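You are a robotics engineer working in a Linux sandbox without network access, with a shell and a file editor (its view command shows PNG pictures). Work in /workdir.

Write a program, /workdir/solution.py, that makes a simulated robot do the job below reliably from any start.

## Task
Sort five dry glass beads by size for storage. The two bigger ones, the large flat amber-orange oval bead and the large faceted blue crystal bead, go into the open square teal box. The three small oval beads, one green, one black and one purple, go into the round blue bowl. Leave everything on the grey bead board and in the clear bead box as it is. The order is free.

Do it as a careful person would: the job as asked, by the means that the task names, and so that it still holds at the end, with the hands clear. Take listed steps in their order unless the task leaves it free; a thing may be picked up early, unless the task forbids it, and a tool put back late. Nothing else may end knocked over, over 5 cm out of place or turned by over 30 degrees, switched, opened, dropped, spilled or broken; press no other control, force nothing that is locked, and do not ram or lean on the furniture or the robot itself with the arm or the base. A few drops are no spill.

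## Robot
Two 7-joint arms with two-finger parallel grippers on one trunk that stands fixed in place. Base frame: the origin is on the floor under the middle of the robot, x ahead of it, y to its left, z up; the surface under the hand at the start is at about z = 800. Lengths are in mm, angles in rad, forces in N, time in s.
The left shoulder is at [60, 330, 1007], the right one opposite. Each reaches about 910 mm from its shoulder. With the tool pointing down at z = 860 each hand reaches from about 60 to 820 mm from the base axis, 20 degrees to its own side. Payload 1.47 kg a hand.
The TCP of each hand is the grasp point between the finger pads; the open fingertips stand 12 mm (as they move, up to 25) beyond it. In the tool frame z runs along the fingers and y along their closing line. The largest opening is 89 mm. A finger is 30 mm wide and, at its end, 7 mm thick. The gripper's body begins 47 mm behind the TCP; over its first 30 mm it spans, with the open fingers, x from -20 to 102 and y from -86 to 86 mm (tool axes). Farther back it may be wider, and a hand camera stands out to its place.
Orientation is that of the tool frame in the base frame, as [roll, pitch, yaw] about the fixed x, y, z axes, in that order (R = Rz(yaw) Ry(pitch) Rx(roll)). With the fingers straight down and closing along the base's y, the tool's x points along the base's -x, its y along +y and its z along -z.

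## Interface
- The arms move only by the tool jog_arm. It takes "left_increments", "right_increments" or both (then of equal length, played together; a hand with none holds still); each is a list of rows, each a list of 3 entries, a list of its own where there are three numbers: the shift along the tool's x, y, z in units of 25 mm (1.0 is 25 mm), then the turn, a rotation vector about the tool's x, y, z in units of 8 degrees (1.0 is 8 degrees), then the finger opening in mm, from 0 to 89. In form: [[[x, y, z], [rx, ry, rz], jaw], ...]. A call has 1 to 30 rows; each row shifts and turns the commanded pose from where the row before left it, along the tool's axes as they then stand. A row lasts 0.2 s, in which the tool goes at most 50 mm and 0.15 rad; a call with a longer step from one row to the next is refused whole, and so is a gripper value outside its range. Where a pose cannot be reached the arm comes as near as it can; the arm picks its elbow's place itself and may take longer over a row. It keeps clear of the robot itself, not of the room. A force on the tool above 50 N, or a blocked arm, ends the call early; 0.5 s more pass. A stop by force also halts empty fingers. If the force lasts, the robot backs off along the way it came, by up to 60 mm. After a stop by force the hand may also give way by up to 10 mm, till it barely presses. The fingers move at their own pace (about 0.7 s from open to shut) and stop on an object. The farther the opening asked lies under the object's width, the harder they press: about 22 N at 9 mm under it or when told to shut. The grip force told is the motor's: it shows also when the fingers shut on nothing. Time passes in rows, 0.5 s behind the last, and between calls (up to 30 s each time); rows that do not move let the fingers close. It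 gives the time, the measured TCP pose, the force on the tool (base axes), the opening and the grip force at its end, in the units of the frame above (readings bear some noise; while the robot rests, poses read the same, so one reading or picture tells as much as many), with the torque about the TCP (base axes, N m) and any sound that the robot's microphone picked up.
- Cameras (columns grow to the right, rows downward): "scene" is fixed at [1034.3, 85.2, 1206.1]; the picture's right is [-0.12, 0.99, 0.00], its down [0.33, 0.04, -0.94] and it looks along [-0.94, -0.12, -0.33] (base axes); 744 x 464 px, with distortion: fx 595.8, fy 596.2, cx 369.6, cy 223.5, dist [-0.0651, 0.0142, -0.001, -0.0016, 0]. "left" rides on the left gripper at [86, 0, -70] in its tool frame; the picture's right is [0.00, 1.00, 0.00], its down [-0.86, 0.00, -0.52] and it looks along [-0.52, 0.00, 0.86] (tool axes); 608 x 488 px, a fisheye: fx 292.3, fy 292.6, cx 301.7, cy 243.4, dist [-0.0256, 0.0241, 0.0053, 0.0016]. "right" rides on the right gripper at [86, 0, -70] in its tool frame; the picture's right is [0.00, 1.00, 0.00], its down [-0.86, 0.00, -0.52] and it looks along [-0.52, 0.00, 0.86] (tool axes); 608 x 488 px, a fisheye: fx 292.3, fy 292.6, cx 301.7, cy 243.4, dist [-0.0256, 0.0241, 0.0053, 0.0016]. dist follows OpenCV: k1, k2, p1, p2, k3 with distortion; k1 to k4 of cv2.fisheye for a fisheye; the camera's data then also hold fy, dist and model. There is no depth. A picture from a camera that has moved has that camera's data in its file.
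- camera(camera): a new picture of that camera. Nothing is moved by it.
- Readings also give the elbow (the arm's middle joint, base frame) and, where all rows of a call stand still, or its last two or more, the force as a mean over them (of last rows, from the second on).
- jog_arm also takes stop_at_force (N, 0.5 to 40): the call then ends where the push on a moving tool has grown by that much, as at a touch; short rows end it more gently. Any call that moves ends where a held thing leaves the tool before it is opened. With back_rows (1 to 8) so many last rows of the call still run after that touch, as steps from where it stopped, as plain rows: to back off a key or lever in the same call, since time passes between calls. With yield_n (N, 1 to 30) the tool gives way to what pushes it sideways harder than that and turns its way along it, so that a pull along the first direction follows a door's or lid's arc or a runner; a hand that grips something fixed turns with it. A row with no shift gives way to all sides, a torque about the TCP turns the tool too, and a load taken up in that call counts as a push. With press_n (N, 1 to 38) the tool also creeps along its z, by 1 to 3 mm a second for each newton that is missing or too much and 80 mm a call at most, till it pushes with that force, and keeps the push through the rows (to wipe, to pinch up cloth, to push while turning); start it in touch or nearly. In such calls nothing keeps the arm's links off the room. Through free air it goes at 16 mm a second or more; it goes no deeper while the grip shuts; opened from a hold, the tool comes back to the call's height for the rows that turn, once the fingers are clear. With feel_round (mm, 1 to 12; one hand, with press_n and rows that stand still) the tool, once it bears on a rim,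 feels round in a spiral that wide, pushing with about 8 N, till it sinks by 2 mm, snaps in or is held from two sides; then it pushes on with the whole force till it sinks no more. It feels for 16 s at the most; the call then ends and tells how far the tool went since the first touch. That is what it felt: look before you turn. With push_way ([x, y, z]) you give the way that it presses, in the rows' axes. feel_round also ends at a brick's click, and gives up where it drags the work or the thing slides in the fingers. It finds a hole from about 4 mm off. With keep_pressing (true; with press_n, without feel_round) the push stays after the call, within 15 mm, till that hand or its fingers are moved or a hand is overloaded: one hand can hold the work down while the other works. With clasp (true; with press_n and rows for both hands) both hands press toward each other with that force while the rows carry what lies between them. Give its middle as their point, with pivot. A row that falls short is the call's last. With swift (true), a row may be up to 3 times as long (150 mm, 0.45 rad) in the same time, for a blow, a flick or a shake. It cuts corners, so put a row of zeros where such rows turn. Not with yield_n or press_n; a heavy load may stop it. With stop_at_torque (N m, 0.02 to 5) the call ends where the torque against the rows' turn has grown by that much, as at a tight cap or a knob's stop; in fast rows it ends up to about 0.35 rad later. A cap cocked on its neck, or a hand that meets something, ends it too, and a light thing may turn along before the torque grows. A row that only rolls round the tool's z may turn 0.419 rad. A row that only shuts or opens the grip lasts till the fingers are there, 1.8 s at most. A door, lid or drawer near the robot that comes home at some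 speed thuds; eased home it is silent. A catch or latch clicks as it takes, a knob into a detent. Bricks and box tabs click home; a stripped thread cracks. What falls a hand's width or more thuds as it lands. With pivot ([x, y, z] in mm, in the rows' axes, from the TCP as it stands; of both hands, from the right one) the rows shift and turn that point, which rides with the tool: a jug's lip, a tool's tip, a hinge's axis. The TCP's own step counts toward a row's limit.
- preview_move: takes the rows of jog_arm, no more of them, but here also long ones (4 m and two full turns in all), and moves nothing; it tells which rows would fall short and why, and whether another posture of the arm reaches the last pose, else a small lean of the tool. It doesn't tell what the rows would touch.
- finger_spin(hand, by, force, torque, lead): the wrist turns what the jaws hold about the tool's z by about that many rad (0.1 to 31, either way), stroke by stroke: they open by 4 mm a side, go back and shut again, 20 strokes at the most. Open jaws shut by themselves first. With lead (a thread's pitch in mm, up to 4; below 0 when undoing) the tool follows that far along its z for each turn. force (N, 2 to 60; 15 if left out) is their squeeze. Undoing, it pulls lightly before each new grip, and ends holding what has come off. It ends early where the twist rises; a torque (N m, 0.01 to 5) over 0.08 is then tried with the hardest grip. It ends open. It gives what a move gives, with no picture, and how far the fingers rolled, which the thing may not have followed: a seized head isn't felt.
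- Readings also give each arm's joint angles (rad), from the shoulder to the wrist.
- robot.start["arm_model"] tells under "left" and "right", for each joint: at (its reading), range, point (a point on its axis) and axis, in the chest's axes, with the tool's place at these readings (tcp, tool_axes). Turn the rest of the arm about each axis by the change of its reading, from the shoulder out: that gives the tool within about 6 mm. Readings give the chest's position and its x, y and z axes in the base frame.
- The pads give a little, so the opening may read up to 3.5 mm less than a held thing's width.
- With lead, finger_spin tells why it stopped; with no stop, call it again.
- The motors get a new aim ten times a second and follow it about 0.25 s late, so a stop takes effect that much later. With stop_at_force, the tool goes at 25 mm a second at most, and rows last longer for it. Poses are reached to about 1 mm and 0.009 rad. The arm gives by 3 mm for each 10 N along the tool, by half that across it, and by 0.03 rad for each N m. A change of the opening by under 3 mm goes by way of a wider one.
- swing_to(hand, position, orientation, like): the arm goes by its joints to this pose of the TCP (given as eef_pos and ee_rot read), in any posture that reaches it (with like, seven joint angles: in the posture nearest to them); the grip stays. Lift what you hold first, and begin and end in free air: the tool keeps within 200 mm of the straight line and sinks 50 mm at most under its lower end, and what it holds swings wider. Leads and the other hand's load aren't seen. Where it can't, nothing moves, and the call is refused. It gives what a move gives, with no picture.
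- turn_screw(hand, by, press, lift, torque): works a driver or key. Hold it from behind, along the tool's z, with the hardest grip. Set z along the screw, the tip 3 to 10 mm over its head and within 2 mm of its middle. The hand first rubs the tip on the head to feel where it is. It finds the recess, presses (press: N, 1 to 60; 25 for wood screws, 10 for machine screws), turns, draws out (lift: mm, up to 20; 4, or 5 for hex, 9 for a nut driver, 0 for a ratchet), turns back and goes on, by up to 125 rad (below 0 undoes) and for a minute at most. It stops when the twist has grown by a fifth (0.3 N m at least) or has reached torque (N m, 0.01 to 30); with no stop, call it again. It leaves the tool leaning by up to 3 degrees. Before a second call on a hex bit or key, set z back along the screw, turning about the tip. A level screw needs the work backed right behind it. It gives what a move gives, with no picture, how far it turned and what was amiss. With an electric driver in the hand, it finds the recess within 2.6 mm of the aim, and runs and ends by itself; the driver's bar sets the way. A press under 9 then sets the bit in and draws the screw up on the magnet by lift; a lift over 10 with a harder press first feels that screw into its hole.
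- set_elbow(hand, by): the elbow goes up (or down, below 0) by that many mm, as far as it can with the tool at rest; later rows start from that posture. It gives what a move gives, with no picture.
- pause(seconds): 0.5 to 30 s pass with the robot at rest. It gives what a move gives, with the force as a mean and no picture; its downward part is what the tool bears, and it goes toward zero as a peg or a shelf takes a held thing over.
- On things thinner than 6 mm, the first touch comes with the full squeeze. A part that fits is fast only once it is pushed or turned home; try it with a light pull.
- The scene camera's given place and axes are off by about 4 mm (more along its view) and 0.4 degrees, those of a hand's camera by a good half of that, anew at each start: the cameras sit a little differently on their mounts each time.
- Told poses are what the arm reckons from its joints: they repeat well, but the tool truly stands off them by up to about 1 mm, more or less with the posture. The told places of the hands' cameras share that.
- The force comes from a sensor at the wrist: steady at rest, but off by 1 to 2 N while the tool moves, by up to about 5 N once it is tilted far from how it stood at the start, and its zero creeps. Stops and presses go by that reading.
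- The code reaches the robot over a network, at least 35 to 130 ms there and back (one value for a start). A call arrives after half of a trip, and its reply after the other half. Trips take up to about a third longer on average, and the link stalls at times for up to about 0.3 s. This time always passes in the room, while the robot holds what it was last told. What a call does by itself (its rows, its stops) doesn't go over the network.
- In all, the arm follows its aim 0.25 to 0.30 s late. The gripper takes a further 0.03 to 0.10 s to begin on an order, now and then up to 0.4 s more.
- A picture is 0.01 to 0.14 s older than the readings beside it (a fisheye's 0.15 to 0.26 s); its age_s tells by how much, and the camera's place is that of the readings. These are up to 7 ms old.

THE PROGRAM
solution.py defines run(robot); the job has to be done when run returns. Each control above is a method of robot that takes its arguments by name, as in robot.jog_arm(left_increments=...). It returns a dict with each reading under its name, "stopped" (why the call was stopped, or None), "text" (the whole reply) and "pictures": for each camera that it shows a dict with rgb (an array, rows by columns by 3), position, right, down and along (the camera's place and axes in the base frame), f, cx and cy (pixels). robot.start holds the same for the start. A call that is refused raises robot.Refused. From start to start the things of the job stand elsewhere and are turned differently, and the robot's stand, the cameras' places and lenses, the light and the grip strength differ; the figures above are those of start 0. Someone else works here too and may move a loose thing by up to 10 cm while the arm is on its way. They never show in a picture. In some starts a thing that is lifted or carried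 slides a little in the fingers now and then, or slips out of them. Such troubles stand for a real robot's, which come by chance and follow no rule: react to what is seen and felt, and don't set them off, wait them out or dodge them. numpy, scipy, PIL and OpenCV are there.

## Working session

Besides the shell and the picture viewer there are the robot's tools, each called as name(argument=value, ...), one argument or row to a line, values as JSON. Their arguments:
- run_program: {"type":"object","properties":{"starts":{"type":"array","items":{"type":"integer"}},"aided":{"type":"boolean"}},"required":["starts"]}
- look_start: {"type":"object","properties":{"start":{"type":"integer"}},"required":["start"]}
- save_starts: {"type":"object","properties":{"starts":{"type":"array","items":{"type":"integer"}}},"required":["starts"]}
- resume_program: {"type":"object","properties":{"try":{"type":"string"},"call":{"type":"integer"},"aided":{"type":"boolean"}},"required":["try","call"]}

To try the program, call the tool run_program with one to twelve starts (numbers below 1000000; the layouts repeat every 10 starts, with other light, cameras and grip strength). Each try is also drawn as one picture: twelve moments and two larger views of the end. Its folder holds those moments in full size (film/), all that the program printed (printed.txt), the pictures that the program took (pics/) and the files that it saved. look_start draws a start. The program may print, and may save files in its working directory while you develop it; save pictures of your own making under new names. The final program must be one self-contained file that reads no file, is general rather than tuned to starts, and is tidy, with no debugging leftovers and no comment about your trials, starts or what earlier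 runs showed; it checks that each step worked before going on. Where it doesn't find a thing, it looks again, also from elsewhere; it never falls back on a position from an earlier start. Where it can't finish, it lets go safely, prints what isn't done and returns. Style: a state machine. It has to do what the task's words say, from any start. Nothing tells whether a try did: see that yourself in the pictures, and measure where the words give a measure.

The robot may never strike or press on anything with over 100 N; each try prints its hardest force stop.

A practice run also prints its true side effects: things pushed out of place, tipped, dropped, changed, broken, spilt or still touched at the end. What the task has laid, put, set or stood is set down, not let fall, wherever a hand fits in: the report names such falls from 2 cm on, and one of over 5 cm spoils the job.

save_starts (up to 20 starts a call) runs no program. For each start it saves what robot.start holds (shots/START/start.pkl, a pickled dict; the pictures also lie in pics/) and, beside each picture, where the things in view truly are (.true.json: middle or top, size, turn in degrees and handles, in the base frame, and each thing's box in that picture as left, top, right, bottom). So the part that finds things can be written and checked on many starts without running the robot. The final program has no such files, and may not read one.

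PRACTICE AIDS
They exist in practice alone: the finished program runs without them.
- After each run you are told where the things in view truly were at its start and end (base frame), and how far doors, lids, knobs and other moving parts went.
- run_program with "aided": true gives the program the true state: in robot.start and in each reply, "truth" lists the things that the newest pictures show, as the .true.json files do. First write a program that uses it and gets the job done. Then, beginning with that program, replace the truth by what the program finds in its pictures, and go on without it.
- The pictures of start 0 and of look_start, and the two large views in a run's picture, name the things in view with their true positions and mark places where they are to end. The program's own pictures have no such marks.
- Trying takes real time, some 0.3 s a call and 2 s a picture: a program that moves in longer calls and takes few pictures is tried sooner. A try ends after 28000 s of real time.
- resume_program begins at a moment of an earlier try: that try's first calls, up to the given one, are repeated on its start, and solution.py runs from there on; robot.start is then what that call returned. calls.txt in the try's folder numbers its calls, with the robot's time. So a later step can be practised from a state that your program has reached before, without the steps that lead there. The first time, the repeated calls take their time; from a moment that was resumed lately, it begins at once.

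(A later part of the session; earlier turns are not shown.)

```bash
                height = np.maximum(height, top * (distance(xy, bead.xy) < bead.kind.length / 2))
        return height

    def rest_height(self, xy, heading, opening, margin, without):
        """How low the fingertips can go at these places, with the fingers taken wider by a margin."""
        points, lift = finger_underside(opening, margin)
        return (self.relief(xy[..., None, :] + points @ turn(heading).T, without) - lift).max(axis=-1)


# ---------------------------------------------------------------- the arms

class Arm:
    """One arm with its fingers pointing down. At heading 0 its camera looks along the base's x."""

    def __init__(self, robot, hand):
        self.robot, self.hand = robot, hand
        self.side = 1 if hand == "left" else -1
        self.shoulder = np.array([60.0, 330.0 * self.side])
        self.reply = robot.start
        self.jaw = OPEN

    def _reading(self, name):
        return self.reply[f"{self.hand}_{name}"]

    @property
    def xy(self):
        return np.array(self._reading("eef_pos")[:2], float)

    @property
    def z(self):
        return float(self._reading("eef_pos")[2])

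    @property
    def opening(self):
        return float(self._reading("gripper_width"))

    @property
    def rotation(self):
        return Rotation.from_euler("xyz", self._reading("ee_rot"))

    @property
    def heading(self):
        """Counted in whole turns as the last joint is wound, so that no move runs it into its stop."""
        back = self.rotation.apply((-1.0, 0.0, 0.0))
        heading = math.atan2(back[1], back[0])
        wound = self.side * (self._reading("joint angles")[6] + 2.8)
        return heading + math.tau * round((wound - heading) / math.tau)

    @property
    def headings(self):
        """Half a turn of headings that the wrist reaches with ease."""
        return self.side * np.radians(np.arange(-5, 185, 5))

    def move(self, xy=None, z=None, heading=None, jaw=None, step=35.0, **options):
        """Goes straight to a pose in rows of at most `step`; returns False if it was stopped."""
        start, first = np.append(self.xy, self.z), self.heading
        shift = np.append(self.xy if xy is None else xy, self.z if z is None else z) - start
        swing = 0.0 if heading is None else heading - first
        self.jaw = self.jaw if jaw is None else float(jaw)
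        count = max(1, math.ceil(np.linalg.norm(shift) / step), math.ceil(abs(swing) / 0.125))
        rows, before = [], self.rotation
        for i in range(1, count + 1):
            after = Rotation.from_euler("xyz", (math.pi, 0.0, math.pi + first + swing * i / count))
            rows.append([(before.inv().apply(shift / count) / 25).tolist(),
                         (np.degrees((before.inv() * after).as_rotvec()) / 8).tolist(), self.jaw])
            before = after
        return self._jog(rows, **options)

    def _jog(self, rows, **options):
        for i in range(0, len(rows), 30):
            self.reply = self.robot.jog_arm(**{f"{self.hand}_increments": rows[i:i + 30]}, **options)
            if self.reply["stopped"]:
                return False
        return True

    def grip(self, jaw):
        self.jaw = float(np.clip(jaw, 0.0, OPEN))
        self._jog([[[0, 0, 0], [0, 0, 0], self.jaw]] * 3)

    def holds(self):
        return self.jaw == 0 and self.opening > 5

    def lower(self, z):
        """Sinks slowly toward z; returns True if it touched something on the way."""
        if self.z > z + 16 and not self.move(z=z + 14, step=4.0, stop_at_force=TOUCH_FORCE):
            return True
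        return not self.move(z=z, step=1.5, stop_at_force=TOUCH_FORCE)

    def travel(self, xy, z, heading, jaw=None, step=35.0):
        """Rises clear of the vessels, then goes to a pose; returns True if it got there."""
        if self.z < CARRY_Z - 3:
            self.move(z=CARRY_Z, step=12.0)
        for _ in range(2):
            if not self.move(xy, z, heading, jaw, step):
                return False
            if distance(self.xy, xy) < 3 and abs(self.z - z) < 3 and abs(self.heading - heading) < 0.05:
                return True
        return False

    def park(self):
        place = (380.0, 400.0 * self.side)
        if distance(self.xy, place) > 10:
            self.travel(place, SURVEY_Z, 0.5 * self.side, OPEN)


# ---------------------------------------------------------------- planning

@dataclass
class Spot:
    """Where the fingers go down: their opening there, and the height that the tips are to reach."""
    xy: np.ndarray
    heading: float
    opening: float
    height: float


def plan_grasp(world, arm, bead):
    """Across the bead's narrow side where there is room, else turned, shifted or less open."""
    kind, floor = bead.kind, FLOOR[bead.place]
    shifts = np.array([0.0, -4.0, 4.0, -8.0, 8.0])
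    options = []
    for opening, tightness in ((max(kind.width + 18, 2 * kind.radius + 10), 0.0), (kind.length + 8, 4.0)):
        tips, lift = finger_underside(opening, 3.0)
        tips = tips[(lift == 0) & (np.abs(tips[:, 1]) > opening / 2)]
        for heading in arm.headings:
            places = bead.xy + shifts[:, None] * ahead(heading)
            cost = tightness + np.abs(shifts) / 3 + 0.6 * abs(heading - arm.heading) + 0.3 * abs(heading)
            cost += 6 * math.sin(heading - bead.angle) ** 2
            for margin, weight in ((0.0, 3.0), (3.0, 0.6), (7.0, 0.2)):
                cost += weight * np.clip(world.rest_height(places, heading, opening, margin, kind) - floor, 0, 15)
            if bead.place == "table":
                cost += 12 * (~world.ground.is_bare(places[:, None] + tips @ turn(heading).T)).mean(axis=1)
            options.append((cost.min(), Spot(places[cost.argmin()], heading, opening, floor)))
    return min(options, key=lambda option: option[0])[1]


def plan_set_down(world, arm, kind):
    """The spot where the bead gets lowest, clear of the walls and of other beads, with room left for more."""
    vessel, opening = world.vessels[kind.goal], arm.opening + 6
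    others = [b for b in world.beads.values() if b.place == vessel.name and b.kind is not kind]
    more_to_come = len(others) + 1 < sum(k.goal == kind.goal for k in KINDS)
    if vessel.name == "box":
        headings = [h for h in vessel.angle + np.arange(-4, 4) * math.pi / 2 if -0.1 < h * arm.side < 3.2]
        offsets = lattice((16, 4), 2.0).reshape(-1, 2)
    else:
        headings = [arm.heading] + list(arm.headings[1::6])
        offsets = lattice((15, 15), 3.0).reshape(-1, 2)
    options = []
    for heading in headings:
        places = vessel.xy + offsets @ turn(heading).T
        floor = vessel.relief(places)
        rests = [np.maximum(world.rest_height(places, heading, opening, m, kind), floor) for m in (0.0, 2.0, 5.0)]
        cost = sum(w * (rest - floor) for w, rest in zip((0.5, 0.5, 0.2), rests)) + 1.5 * abs(heading - arm.heading)
        for other in others:
            cost += 2 * np.maximum((kind.length + other.kind.length) / 2 + 4 - distance(places, other.xy), 0)
        if vessel.name == "box":
            cost += 0.5 * np.abs(offsets[:, 1]) + np.maximum(np.abs(offsets[:, 0]) + kind.radius + 6 - BOX_HALF, 0)
        if more_to_come:
            cost += 1.2 * np.maximum(14 - np.linalg.norm(offsets, axis=1), 0)
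        best = cost.argmin()
        options.append((cost[best], Spot(places[best], heading, opening, max(rests[0][best], floor[best] + 1) + 0.5)))
    return min(options, key=lambda option: option[0])[1]


def plan_route(world, start, end, goal):
    """A waypoint that keeps a carried bead over bare table: off the board, the edge and the other vessel."""
    waypoints = (start + end) / 2 + lattice((140, 140), 20.0).reshape(-1, 2)
    cost = np.zeros(len(waypoints))
    for point in (start, end):
        path = point + np.linspace(0, 1, 40)[:, None, None] * (waypoints - point)
        risk = 1 - world.ground.share_around(path)
        for vessel in world.vessels.values():
            risk = np.where(vessel.spread(path) < 1.4, float(vessel.name != goal), risk)
        cost += distance(waypoints, point) * (1 + 4 * risk.mean(axis=0))
    return waypoints[np.argmin(cost + 0.01 * distance(waypoints, (start + end) / 2))]


# ---------------------------------------------------------------- the state machine

class State(Enum):
    SURVEY = auto()
    CHOOSE = auto()
    SEARCH = auto()
    AIM = auto()
    GRASP = auto()
    CARRY = auto()
    LINE_UP = auto()
    SET_DOWN = auto()
    CHECK = auto()
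    PUT_BACK = auto()
    VERIFY = auto()
    FINISH = auto()
    DONE = auto()


class Sorter:
    """Each state is the method of its name, which returns the next state."""

    def __init__(self, robot):
        self.robot = robot
        self.world = World()
        self.arms = (Arm(robot, "right"), Arm(robot, "left"))
        self.arm = self.arms[0]
        self.kind = None            # the bead in work
        self.spot = None            # where the fingers go down next
        self.picked_at = None
        self.last_trace = None      # where the bead in work was last seen or held
        self.table_z = TABLE        # as last felt
        self.blocked = 0            # set-downs of this bead that met something early
        self.tries = Counter()
        self.stored = set()
        self.verifications = 0

    def run(self):
        state, refusals = State.SURVEY, 0
        while state is not State.DONE:
            try:
                state = getattr(self, state.name.lower())()
            except self.robot.Refused as reason:
                print(f"The robot refused a call: {reason}")
                refusals += 1
                if refusals > 4:
                    break
                state = State.PUT_BACK if self.arm.holds() else State.CHOOSE if refusals < 3 else State.FINISH
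        for kind in KINDS:
            if kind not in self.stored:
                print(f"Not done: the {kind.name} bead was not seen in the {kind.goal}.")
        if len(self.stored) == len(KINDS):
            print("Done: the three small beads are in the bowl and the two big ones in the box.")

    # ---- helpers

    def look(self, arm):
        wanted = [k for k in KINDS if k not in self.stored and (k.name not in self.world.beads or k is self.kind)]
        if arm.holds():
            wanted = [k for k in wanted if k is not self.kind]
        picture = self.robot.camera(camera=arm.hand)["pictures"][arm.hand]
        self.world.take_in(arm.hand, picture, arm.opening, wanted)

    def use_arm_for(self, *places):
        """Takes the arm that reaches these places best, and gets the other out of its way."""
        def strain(arm):
            return max(distance(place, arm.shoulder) for place in places) - 60 * (arm is self.arm)

        self.arm, other = sorted(self.arms, key=strain)
        other.park()

    def look_at(self, xy, z, heading):
        """Looks with the camera a little short of a place, so that the fingers do not hide it."""
        self.arm.travel(xy + 26 * ahead(heading), z, heading, OPEN)
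        self.look(self.arm)

    def look_into(self, name, kinds):
        """Looks into a vessel, from up to three sides, and returns those of the beads that show in it."""
        shown = set()
        sides = sorted(self.arm.side * np.radians([10, 90, 170]), key=lambda h: abs(h - self.arm.heading))
        for heading in [self.arm.heading] + sides[1:]:
            self.look_at(self.world.vessels[name].xy, HOVER_Z, heading)
            shown |= {k for k in kinds if k.name in self.world.fresh and self.world.beads[k.name].place == name}
            if len(shown) == len(kinds):
                break
        return shown

    def lost(self):
        """The bead is not where it was thought to be."""
        bead = self.world.beads.get(self.kind.name)
        self.last_trace = bead.xy if bead else self.arm.xy
        self.world.forget(self.kind.name)
        return State.CHOOSE

    # ---- states

    def survey(self):
        for arm in self.arms:
            arm.travel((420.0, 190.0 * arm.side), SURVEY_Z, 0.0, OPEN)
        for arm in self.arms:
            self.look(arm)
        return State.CHOOSE

    def choose(self):
        waiting = [k for k in KINDS if k not in self.stored and self.tries[k] < MAX_TRIES]
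        if not waiting:
            return State.VERIFY
        if self.kind not in waiting:
            self.kind, self.last_trace = waiting[0], None
        bead, vessel = self.world.beads.get(self.kind.name), self.world.vessels.get(self.kind.goal)
        if not (bead and vessel):
            return State.SEARCH
        self.tries[self.kind] += 1
        self.use_arm_for(bead.xy, vessel.xy)
        return State.CHECK if bead.place == self.kind.goal else State.AIM

    def search(self):
        """Looks round the bead's last trace, then round the vessels, then over the whole table."""
        world = self.world
        trace = AREA_MIDDLE if self.last_trace is None else self.last_trace
        views = [] if self.last_trace is None else [(trace, SEARCH_Z, 10), (trace, SURVEY_Z, 100)]
        views += [(np.array([400.0, y]), SURVEY_Z, 0) for y in sorted((-190, 190), key=lambda y: abs(y - trace[1]))]
        views += [(v.xy, SEARCH_Z, side) for v in world.vessels.values() for side in (10, 90, 170)]
        views += [(np.array([x, y]), SEARCH_Z, 10) for y in (-380, -200, 0, 200, 380) for x in (330.0, 470.0, 610.0)]
        for xy, z, side in views:
            self.use_arm_for(xy)
            self.look_at(xy, z, self.arm.side * math.radians(side))
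            if self.kind.name in world.beads and self.kind.goal in world.vessels:
                return State.CHOOSE
        self.tries[self.kind] = MAX_TRIES
        return State.CHOOSE

    def aim(self):
        """Closes in on the bead until two near looks in a row show it at rest in the same place."""
        arm, world, name = self.arm, self.world, self.kind.name
        for attempt in range(6):
            before = world.beads[name]
            spot = plan_grasp(world, arm, before)
            near = attempt > 0 and distance(arm.xy, spot.xy) < 25
            if not arm.travel(spot.xy, CARRY_Z if near else HOVER_Z, spot.heading, spot.opening):
                return State.CHOOSE
            self.look(arm)
            if name not in world.fresh:
                return self.lost()
            bead = world.beads[name]
            if bead.place == self.kind.goal:
                return State.CHECK
            if near and distance(bead.xy, before.xy) < 4:
                self.spot = plan_grasp(world, arm, bead)
                return State.GRASP
        return State.CHOOSE

    def grasp(self):
        """Feels for the surface beside the bead, shuts just above it and lifts."""
        arm, spot = self.arm, self.spot
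        if not arm.travel(spot.xy, CARRY_Z, spot.heading, spot.opening):
            return State.CHOOSE
        expected = self.table_z + spot.height + fingertip(spot.opening)
        arm.lower(expected - 5)
        if arm.z > expected + 2 + self.tries[self.kind]:
            return State.CHOOSE
        if spot.height == 0 and abs(arm.z - expected) < 2.5:
            self.table_z = arm.z - fingertip(spot.opening)
        arm.move(z=arm.z + 0.9 + fingertip(18.0) - fingertip(spot.opening))
        arm.grip(0)
        if not (arm.holds() and arm.opening < 2 * self.kind.radius + 4):
            arm.grip(spot.opening)
            return State.CHOOSE
        self.picked_at, self.blocked = Spot(arm.xy, arm.heading, spot.opening, spot.height), 0
        self.world.forget(self.kind.name)
        arm.move(z=CARRY_Z, step=10.0)
        return State.CARRY if arm.holds() else self.lost()

    def carry(self):
        """Takes the bead to its vessel, just over the height of the rims."""
        arm, world = self.arm, self.world
        heading = plan_set_down(world, arm, self.kind).heading
        end = world.vessels[self.kind.goal].xy + 20 * ahead(heading)
        waypoint = plan_route(world, arm.xy, end, self.kind.goal)
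        for xy, facing in ((waypoint, (arm.heading + heading) / 2), (end, heading)):
            arm.travel(xy, CARRY_Z, facing, step=20.0)
            if not arm.holds():
                return self.lost()
        return State.LINE_UP

    def line_up(self):
        """Closes in on a spot in the vessel until two looks in a row show the vessel in the same place."""
        arm, world, goal = self.arm, self.world, self.kind.goal
        around = [(-90, 0), (90, 0), (0, 110), (0, -110), (-170, 0)]
        before = None
        for _ in range(12):
            self.look(arm)
            vessel = world.vessels[goal]
            if goal in world.fresh:
                self.spot = plan_set_down(world, arm, self.kind)
                xy, heading = self.spot.xy, self.spot.heading
                settled = before is not None and distance(vessel.xy, before) < 4
                before = vessel.xy
            elif around:
                xy, heading = vessel.xy + turn(arm.heading) @ around.pop(0), arm.heading
                settled, before = False, None
            else:
                break
            arrived = arm.travel(xy, CARRY_Z, heading, step=20.0)
            if not arm.holds():
                return self.lost()
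            if settled and arrived:
                return State.SET_DOWN
        world.vessels.pop(goal)
        return State.PUT_BACK

    def set_down(self):
        """Lowers the bead to the vessel's floor and lets go, unless the hand meets something well above it."""
        arm = self.arm
        z = self.table_z + self.spot.height + fingertip(arm.opening)
        arm.lower(z)
        if arm.holds() and arm.z > z + 8:
            self.blocked += 1
            arm.move(z=CARRY_Z, step=10.0)
            if not arm.holds():
                return self.lost()
            return State.LINE_UP if self.blocked < 4 else State.PUT_BACK
        arm.grip(self.spot.opening)
        arm.move(z=CARRY_Z + 8, step=10.0)
        self.world.mounts.forget(self.kind.goal)
        self.world.beads[self.kind.name] = Bead(self.kind, self.spot.xy, self.spot.heading, self.kind.goal, 0.0)
        return State.CHECK

    def check(self):
        if not self.look_into(self.kind.goal, [self.kind]):
            return State.CHOOSE if self.kind.name in self.world.fresh else self.lost()
        self.stored.add(self.kind)
        return State.CHOOSE

    def put_back(self):
        """Sets the held bead down where it was picked up."""
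        arm, spot = self.arm, self.picked_at
        arm.travel(spot.xy, CARRY_Z, spot.heading, step=20.0)
        if arm.holds():
            arm.lower(self.table_z + spot.height + fingertip(arm.opening))
        arm.grip(spot.opening)
        arm.move(z=CARRY_Z, step=10.0)
        return self.lost()

    def verify(self):
        """Looks into both vessels once more; a bead that no longer shows there is taken up again."""
        self.verifications += 1
        self.kind, complete = None, True
        for name in ("box", "bowl"):
            kinds = [k for k in self.stored if k.goal == name]
            if kinds and name in self.world.vessels:
                self.use_arm_for(self.world.vessels[name].xy)
                for kind in set(kinds) - self.look_into(name, kinds):
                    self.stored.remove(kind)
                    self.world.forget(kind.name)
                    complete = False
        return State.FINISH if complete or self.verifications > 2 else State.CHOOSE

    def finish(self):
        for arm in self.arms:
            arm.park()
        return State.DONE


def run(robot):
    Sorter(robot).run()
EOF
cat > devtail.py <<'EOF'


# ======== development wrapper
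import json as _json, traceback as _tb
_JOB = ('faceted crystal bead', 'gift box', 'flat oval glass bead', 'oval bead', 'bead bowl')
class _Spy:
    def __init__(s, robot):
        s._r = robot; s.start = robot.start; s.Refused = robot.Refused; s.log = []; s.f = open('trace.txt', 'w'); s.state = ''; s.last = robot.start; s.n = 0
    def say(s, *a): print(*a, file=s.f, flush=True)
    def jog_arm(s, **kw):
        h = 'left' if 'left_increments' in kw else 'right'
        s.n += 1
        s.last = L = s._r.jog_arm(**kw)
        ex = {k: v for k, v in L.items() if not k.startswith(('left', 'right', 'chest', 'stopped')) and k not in ('t', 'text', 'truth', 'pictures')}
        s.say(f'  {s.n} {h[0]} t={L["t"]}', L[h + '_eef_pos'], 'yaw', L[h + '_ee_rot'][2], 'w', L[h + '_gripper_width'], 'j7', L[h + '_joint angles'][6], 'F', L[h + '_ft_force'][2], (L['stopped'] or '')[:100].replace('the force on the tool changed by as much as was asked', 'TOUCH'), ex or '')
        return L
    def camera(s, camera):
        s.n += 1
        r = s._r.camera(camera=camera)
        s.log.append(dict(tag=s.state, cam=camera, truth=[t for t in r.get('truth', []) if t['name'] in _JOB], jaw=s.last[camera + '_gripper_width'], t=s.last['t']))
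        return r
_NAME = {'green': 'oval bead', 'black': 'oval bead', 'purple': 'oval bead', 'amber': 'flat oval glass bead', 'crystal': 'faceted crystal bead', 'bowl': 'bead bowl', 'box': 'gift box'}
def run(robot):
    spy = _Spy(robot); S = Sorter(spy); seq = []
    def wrap(name):
        f = getattr(S, name)
        def g():
            spy.state = name; seq.append(name + (':' + S.kind.name[:2] if name == 'aim' else ''))
            spy.say('STATE', name, S.kind and S.kind.name, S.arm.hand, S.spot if name in ('grasp', 'set_down') else '')
            return f()
        setattr(S, name, g)
    for st in State:
        if st is not State.DONE: wrap(st.name.lower())
    look = S.look
    def look2(arm):
        look(arm); out = []
        for n in sorted(S.world.fresh):
            o = S.world.vessels.get(n) or S.world.beads[n]
            e = [distance(o.xy, t['centre'][:2]) for t in spy.log[-1]['truth'] if t['name'] == _NAME[n]]
            out.append(f'{n}{"@" + o.place if hasattr(o, "place") else ""}({o.xy[0]:.0f},{o.xy[1]:.0f}) s{o.score:.2f}' + (f' e{min(e):.1f}' if e else ''))
        spy.say(f'  {spy.n} LOOK', arm.hand[0], '; '.join(out))
    S.look = look2
    try:
        S.run()
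    except Exception:
        spy.say(_tb.format_exc()); raise
    finally:
        spy.say('mounts', np.round(S.world.mounts.errors * np.tile([1, 1, 1, 57, 57, 57], 2), 2))
        spy.say('SEQ', ' '.join(seq).replace('grasp carry line_up set_down check choose', 'OK'))
        _json.dump(spy.log, open('log.json', 'w'))
EOF
cat core.py devtail.py > solution.py; python3 -c "import solution" 
sed -i 's/from vision import \*/from core import */; s/View(p,it\[.jaw.\])/View(p,it["jaw"],np.zeros(6))/' eval_c.py
cat > replay.py <<'EOF'
# replays logged picture sequences through World and compares with truth
import sys,time,glob
from data import *; from core import *
NAME={'green':'oval bead','black':'oval bead','purple':'oval bead','amber':'flat oval glass bead','crystal':'faceted crystal bead','bowl':'bead bowl','box':'gift box'}
for f in sorted(glob.glob(sys.argv[1])):
    W=World(); E={}; t0=time.time(); n=0
    for it in run_items(f):
        W.take_in(it['cam'],load_pic(it['png']),it['jaw'],[k for k in KINDS if k.name not in W.beads or any(t['name']==NAME[k.name] for t in it['truth'])] if it['tag'] not in('lifted','over') else []); n+=1
        for nme in W.fresh:
            o=W.vessels.get(nme) or W.beads[nme]
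            e=min([distance(o.xy,t['centre'][:2]) for t in it['truth'] if t['name']==NAME[nme]]+[99])
            if e>10 and e!=99 or (e==99 and nme in W.beads and o.place=='table'): print('   big',it['png'][-13:],it['tag'],nme,getattr(o,'place',''),o.xy.round(),round(o.score,2),round(e,1))
            elif nme!='crystal' and e<99: E.setdefault(it['tag'],[]).append(e)
    print(f,round((time.time()-t0)/n,2),'s',np.round(W.mounts.errors*np.tile([1,1,1,57,57,57],2),1),{k:np.percentile(v,[50,100]).round(1).tolist() for k,v in E.items()})
EOF
python3 replay.py 'runs/003*'
```

```text
runs/003_start1 1.19 s [ 0.2  1.8  0.  -0.2  0.1 -0.1  0.7 -1.  -2.2 -0.1  0.2  0.1] {'survey': [4.1, 6.5], 'hover900': [1.3, 2.0], 'hover860': [2.1, 4.2], 'lifted': [1.7, 2.5], 'over': [1.7, 5.9], 'after': [1.9, 5.8], 'survey2': [2.3, 5.1]}
   big /099_left.png over box  [655. -22.] 0.62 81.6
   big /132_left.png survey2 amber table [538.  -9.] 0.57 37.5
runs/003_start2 1.22 s [ 0.6  3.  -1.4 -0.2  0.1 -0.1  0.2  0.5 -2.8 -0.1 -0.  -0.1] {'survey': [3.6, 4.5], 'hover900': [2.4, 5.1], 'hover860': [1.0, 1.4], 'lifted': [1.7, 2.3], 'over': [1.0, 3.3], 'after': [1.2, 4.0], 'survey2': [2.1, 7.7]}
   big 020_right.png lifted box  [399. -11.] 0.66 13.8
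   big 022_right.png over box  [452.  14.] 0.61 50.6
   big 078_right.png after black bowl [519.  15.] 0.81 10.6
   big /088_left.png hover900 box  [366.  12.] 0.55 38.1
runs/003_start3 1.41 s [ 0.9 -1.7 -2.9 -0.   0.1  0.1 -0.7 -1.4  0.9 -0.2  0.1 -0.1] {'survey': [2.6, 5.0], 'hover900': [2.3, 3.7], 'hover860': [1.9, 3.5], 'lifted': [2.3, 4.1], 'over': [1.5, 2.2], 'after': [2.3, 6.8], 'survey2': [2.6, 4.1]}
   big 003_right.png survey box  [387.  75.] 0.98 10.2
runs/003_start4 1.3 s [-0.4  1.1 -1.8  0.1  0.2  0.  -0.8  0.7  7.  -0.3  0.1  0.2] {'survey': [4.0, 9.9], 'hover900': [2.5, 4.1], 'hover860': [2.8, 3.4], 'over': [3.4, 9.0], 'after': [2.2, 5.0], 'survey2': [2.7, 4.8], 'lifted': [2.1, 3.2]}
runs/003_start5 1.17 s [-0.5 -0.8 -4.1 -0.1 -0.1 -0.2  2.3  0.2 -2.7 -0.1  0.1 -0. ] {'survey': [4.7, 6.7], 'hover900': [1.6, 2.1], 'hover860': [1.9, 2.1], 'lifted': [0.9, 1.5], 'over': [1.5, 5.6], 'after': [1.2, 2.5], 'survey2': [2.4, 3.9]}
```

run_program(
  starts=[6,7,8],
  aided=true,
)

```text
start 6: the program ran to its end; ended at 749 s after 426 calls; force stops 0; side effects: none; picture: runs/004_start6/film.png
truly, at the start (base frame, mm): faceted crystal bead middle [470.0, 201.0, 807.0], turned -118.0 degrees; gift box middle [310.0, -45.0, 816.0], turned 170.0 degrees; flat oval glass bead middle [296.0, 152.0, 804.0], turned 69.0 degrees; oval bead middle [444.0, -193.0, 805.0], turned -122.0 degrees; bead bowl middle [417.0, 84.0, 821.0], turned 39.0 degrees; oval bead middle [374.0, -215.0, 805.0], turned 12.0 degrees; oval bead middle [462.0, -368.0, 805.0], turned 92.0 degrees
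truly, at the end (base frame, mm): faceted crystal bead middle [320.0, -57.0, 810.0], turned -33.0 degrees; gift box middle [310.0, -45.0, 816.0], turned 170.0 degrees; flat oval glass bead middle [314.0, -170.0, 804.0], turned 82.0 degrees; oval bead middle [411.0, 71.0, 812.0], turned -133.0 degrees; bead bowl middle [417.0, 84.0, 821.0], turned 39.0 degrees; oval bead middle [412.0, 96.0, 812.0], turned -46.0 degrees; oval bead middle [428.0, 73.0, 814.0], turned 75.0 degrees; resin pendant middle [575.0, -447.0, 808.0], turned -90.0 degrees; pewter blank middle [575.0, -505.0, 806.0], turned -90.0 degrees; silver cuff middle [622.0, 435.0, 816.0], turned 180.0 degrees; repair tray middle [600.0, 500.0, 807.0], turned -90.0 degrees; resin pendant middle [625.0, -447.0, 808.0], turned -90.0 degrees; pewter blank middle [625.0, -505.0, 806.0], turned -90.0 degrees; finishing tray middle [600.0, -560.0, 806.0], turned -90.0 degrees; packet of blue beads middle [600.0, -575.0, 807.0], turned -90.0 degrees; packet of pink beads middle [600.0, -650.0, 807.0], turned -90.0 degrees
truly, parts that move: bead box lid turns from 0 (shut) to 180 (open) degrees: 180 at the start, 180 to 180 on the way, 180 at the end; cleaner start key slides from 0 (shut) to 2 (open) mm: -0 at the start, -0 to -0 on the way, -0 at the end
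Not done: the amber bead was not seen in the box.

start 7: the program ran to its end; ended at 924 s after 483 calls; force stops 0; side effects: none; picture: runs/004_start7/film.png
truly, at the start (base frame, mm): faceted crystal bead middle [505.0, 297.0, 807.0], turned -76.0 degrees; gift box middle [509.0, 14.0, 816.0], turned 152.0 degrees; flat oval glass bead middle [424.0, 330.0, 804.0], turned 35.0 degrees; oval bead middle [555.0, -141.0, 805.0], turned 103.0 degrees; bead bowl middle [367.0, -39.0, 821.0], turned -128.0 degrees; oval bead middle [383.0, -170.0, 805.0], turned -64.0 degrees; oval bead middle [529.0, -239.0, 805.0], turned -70.0 degrees
truly, at the end (base frame, mm): faceted crystal bead middle [512.0, -41.0, 808.0], turned 126.0 degrees; gift box middle [509.0, 13.0, 816.0], turned 152.0 degrees; flat oval glass bead middle [415.0, 322.0, 804.0], turned 7.0 degrees; oval bead middle [370.0, -27.0, 812.0], turned 103.0 degrees; bead bowl middle [370.0, -39.0, 821.0], turned -127.0 degrees; oval bead middle [371.0, -53.0, 812.0], turned -88.0 degrees; oval bead middle [378.0, -40.0, 813.0], turned -52.0 degrees; resin pendant middle [625.0, -397.0, 808.0], turned -90.0 degrees; pewter blank middle [625.0, -455.0, 806.0], turned -90.0 degrees; flower brooch middle [622.0, 545.0, 810.0], turned -90.0 degrees; packet of blue beads middle [650.0, -525.0, 807.0], turned -90.0 degrees; resin pendant middle [675.0, -397.0, 808.0], turned -90.0 degrees; finishing tray middle [650.0, -510.0, 806.0], turned -90.0 degrees; pewter blank middle [675.0, -455.0, 806.0], turned -90.0 degrees; silver cuff middle [672.0, 485.0, 816.0], turned 180.0 degrees; repair tray middle [650.0, 550.0, 807.0], turned -90.0 degrees
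Not done: the amber bead was not seen in the box.
Not done: the crystal bead was not seen in the box.

start 8: the program ran to its end; ended at 768 s after 405 calls; force stops 0; side effects: none; picture: runs/004_start8/film.png
truly, at the start (base frame, mm): faceted crystal bead middle [464.0, 242.0, 807.0], turned 9.0 degrees; gift box middle [478.0, 71.0, 816.0], turned -47.0 degrees; flat oval glass bead middle [423.0, 320.0, 804.0], turned 8.0 degrees; oval bead middle [526.0, -88.0, 805.0], turned -158.0 degrees; bead bowl middle [341.0, 79.0, 821.0], turned -116.0 degrees; oval bead middle [424.0, -59.0, 805.0], turned 89.0 degrees; oval bead middle [466.0, -223.0, 805.0], turned -159.0 degrees; resin pendant middle [575.0, -347.0, 808.0], turned -90.0 degrees; packet of two rings middle [686.0, -11.0, 817.0], turned -138.0 degrees; barrel bead middle [711.0, -127.0, 807.0], turned -20.0 degrees; resin pendant middle [625.0, -347.0, 808.0], turned -90.0 degrees; barrel bead middle [722.0, -106.0, 807.0], turned -55.0 degrees; foil glass bead middle [647.0, 118.0, 809.0], turned -98.0 degrees; flower glass bead middle [644.0, 104.0, 808.0], turned 18.0 degrees; barrel bead middle [724.0, -82.0, 807.0], turned -90.0 degrees; heart bead middle [656.0, 131.0, 806.0], turned -82.0 degrees
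truly, at the end (base frame, mm): faceted crystal bead middle [470.0, 61.0, 814.0], turned 40.0 degrees; gift box middle [478.0, 71.0, 816.0], turned -47.0 degrees; flat oval glass bead middle [418.0, 304.0, 804.0], turned 3.0 degrees; oval bead middle [334.0, 74.0, 812.0], turned -148.0 degrees; bead bowl middle [341.0, 79.0, 821.0], turned -116.0 degrees; oval bead middle [350.0, 92.0, 812.0], turned 65.0 degrees; oval bead middle [325.0, 91.0, 813.0], turned -114.0 degrees; pewter blank middle [575.0, -405.0, 806.0], turned -90.0 degrees; resin pendant middle [575.0, -347.0, 808.0], turned -90.0 degrees; packet of blue beads middle [600.0, -475.0, 807.0], turned -90.0 degrees; finishing tray middle [600.0, -460.0, 806.0], turned -90.0 degrees; pewter blank middle [625.0, -405.0, 806.0], turned -90.0 degrees; resin pendant middle [625.0, -347.0, 808.0], turned -90.0 degrees; packet of pink beads middle [600.0, -550.0, 807.0], turned -90.0 degrees; flower brooch middle [572.0, 595.0, 810.0], turned -90.0 degrees; silver cuff middle [622.0, 535.0, 816.0], turned -180.0 degrees
Not done: the amber bead was not seen in the box.
```

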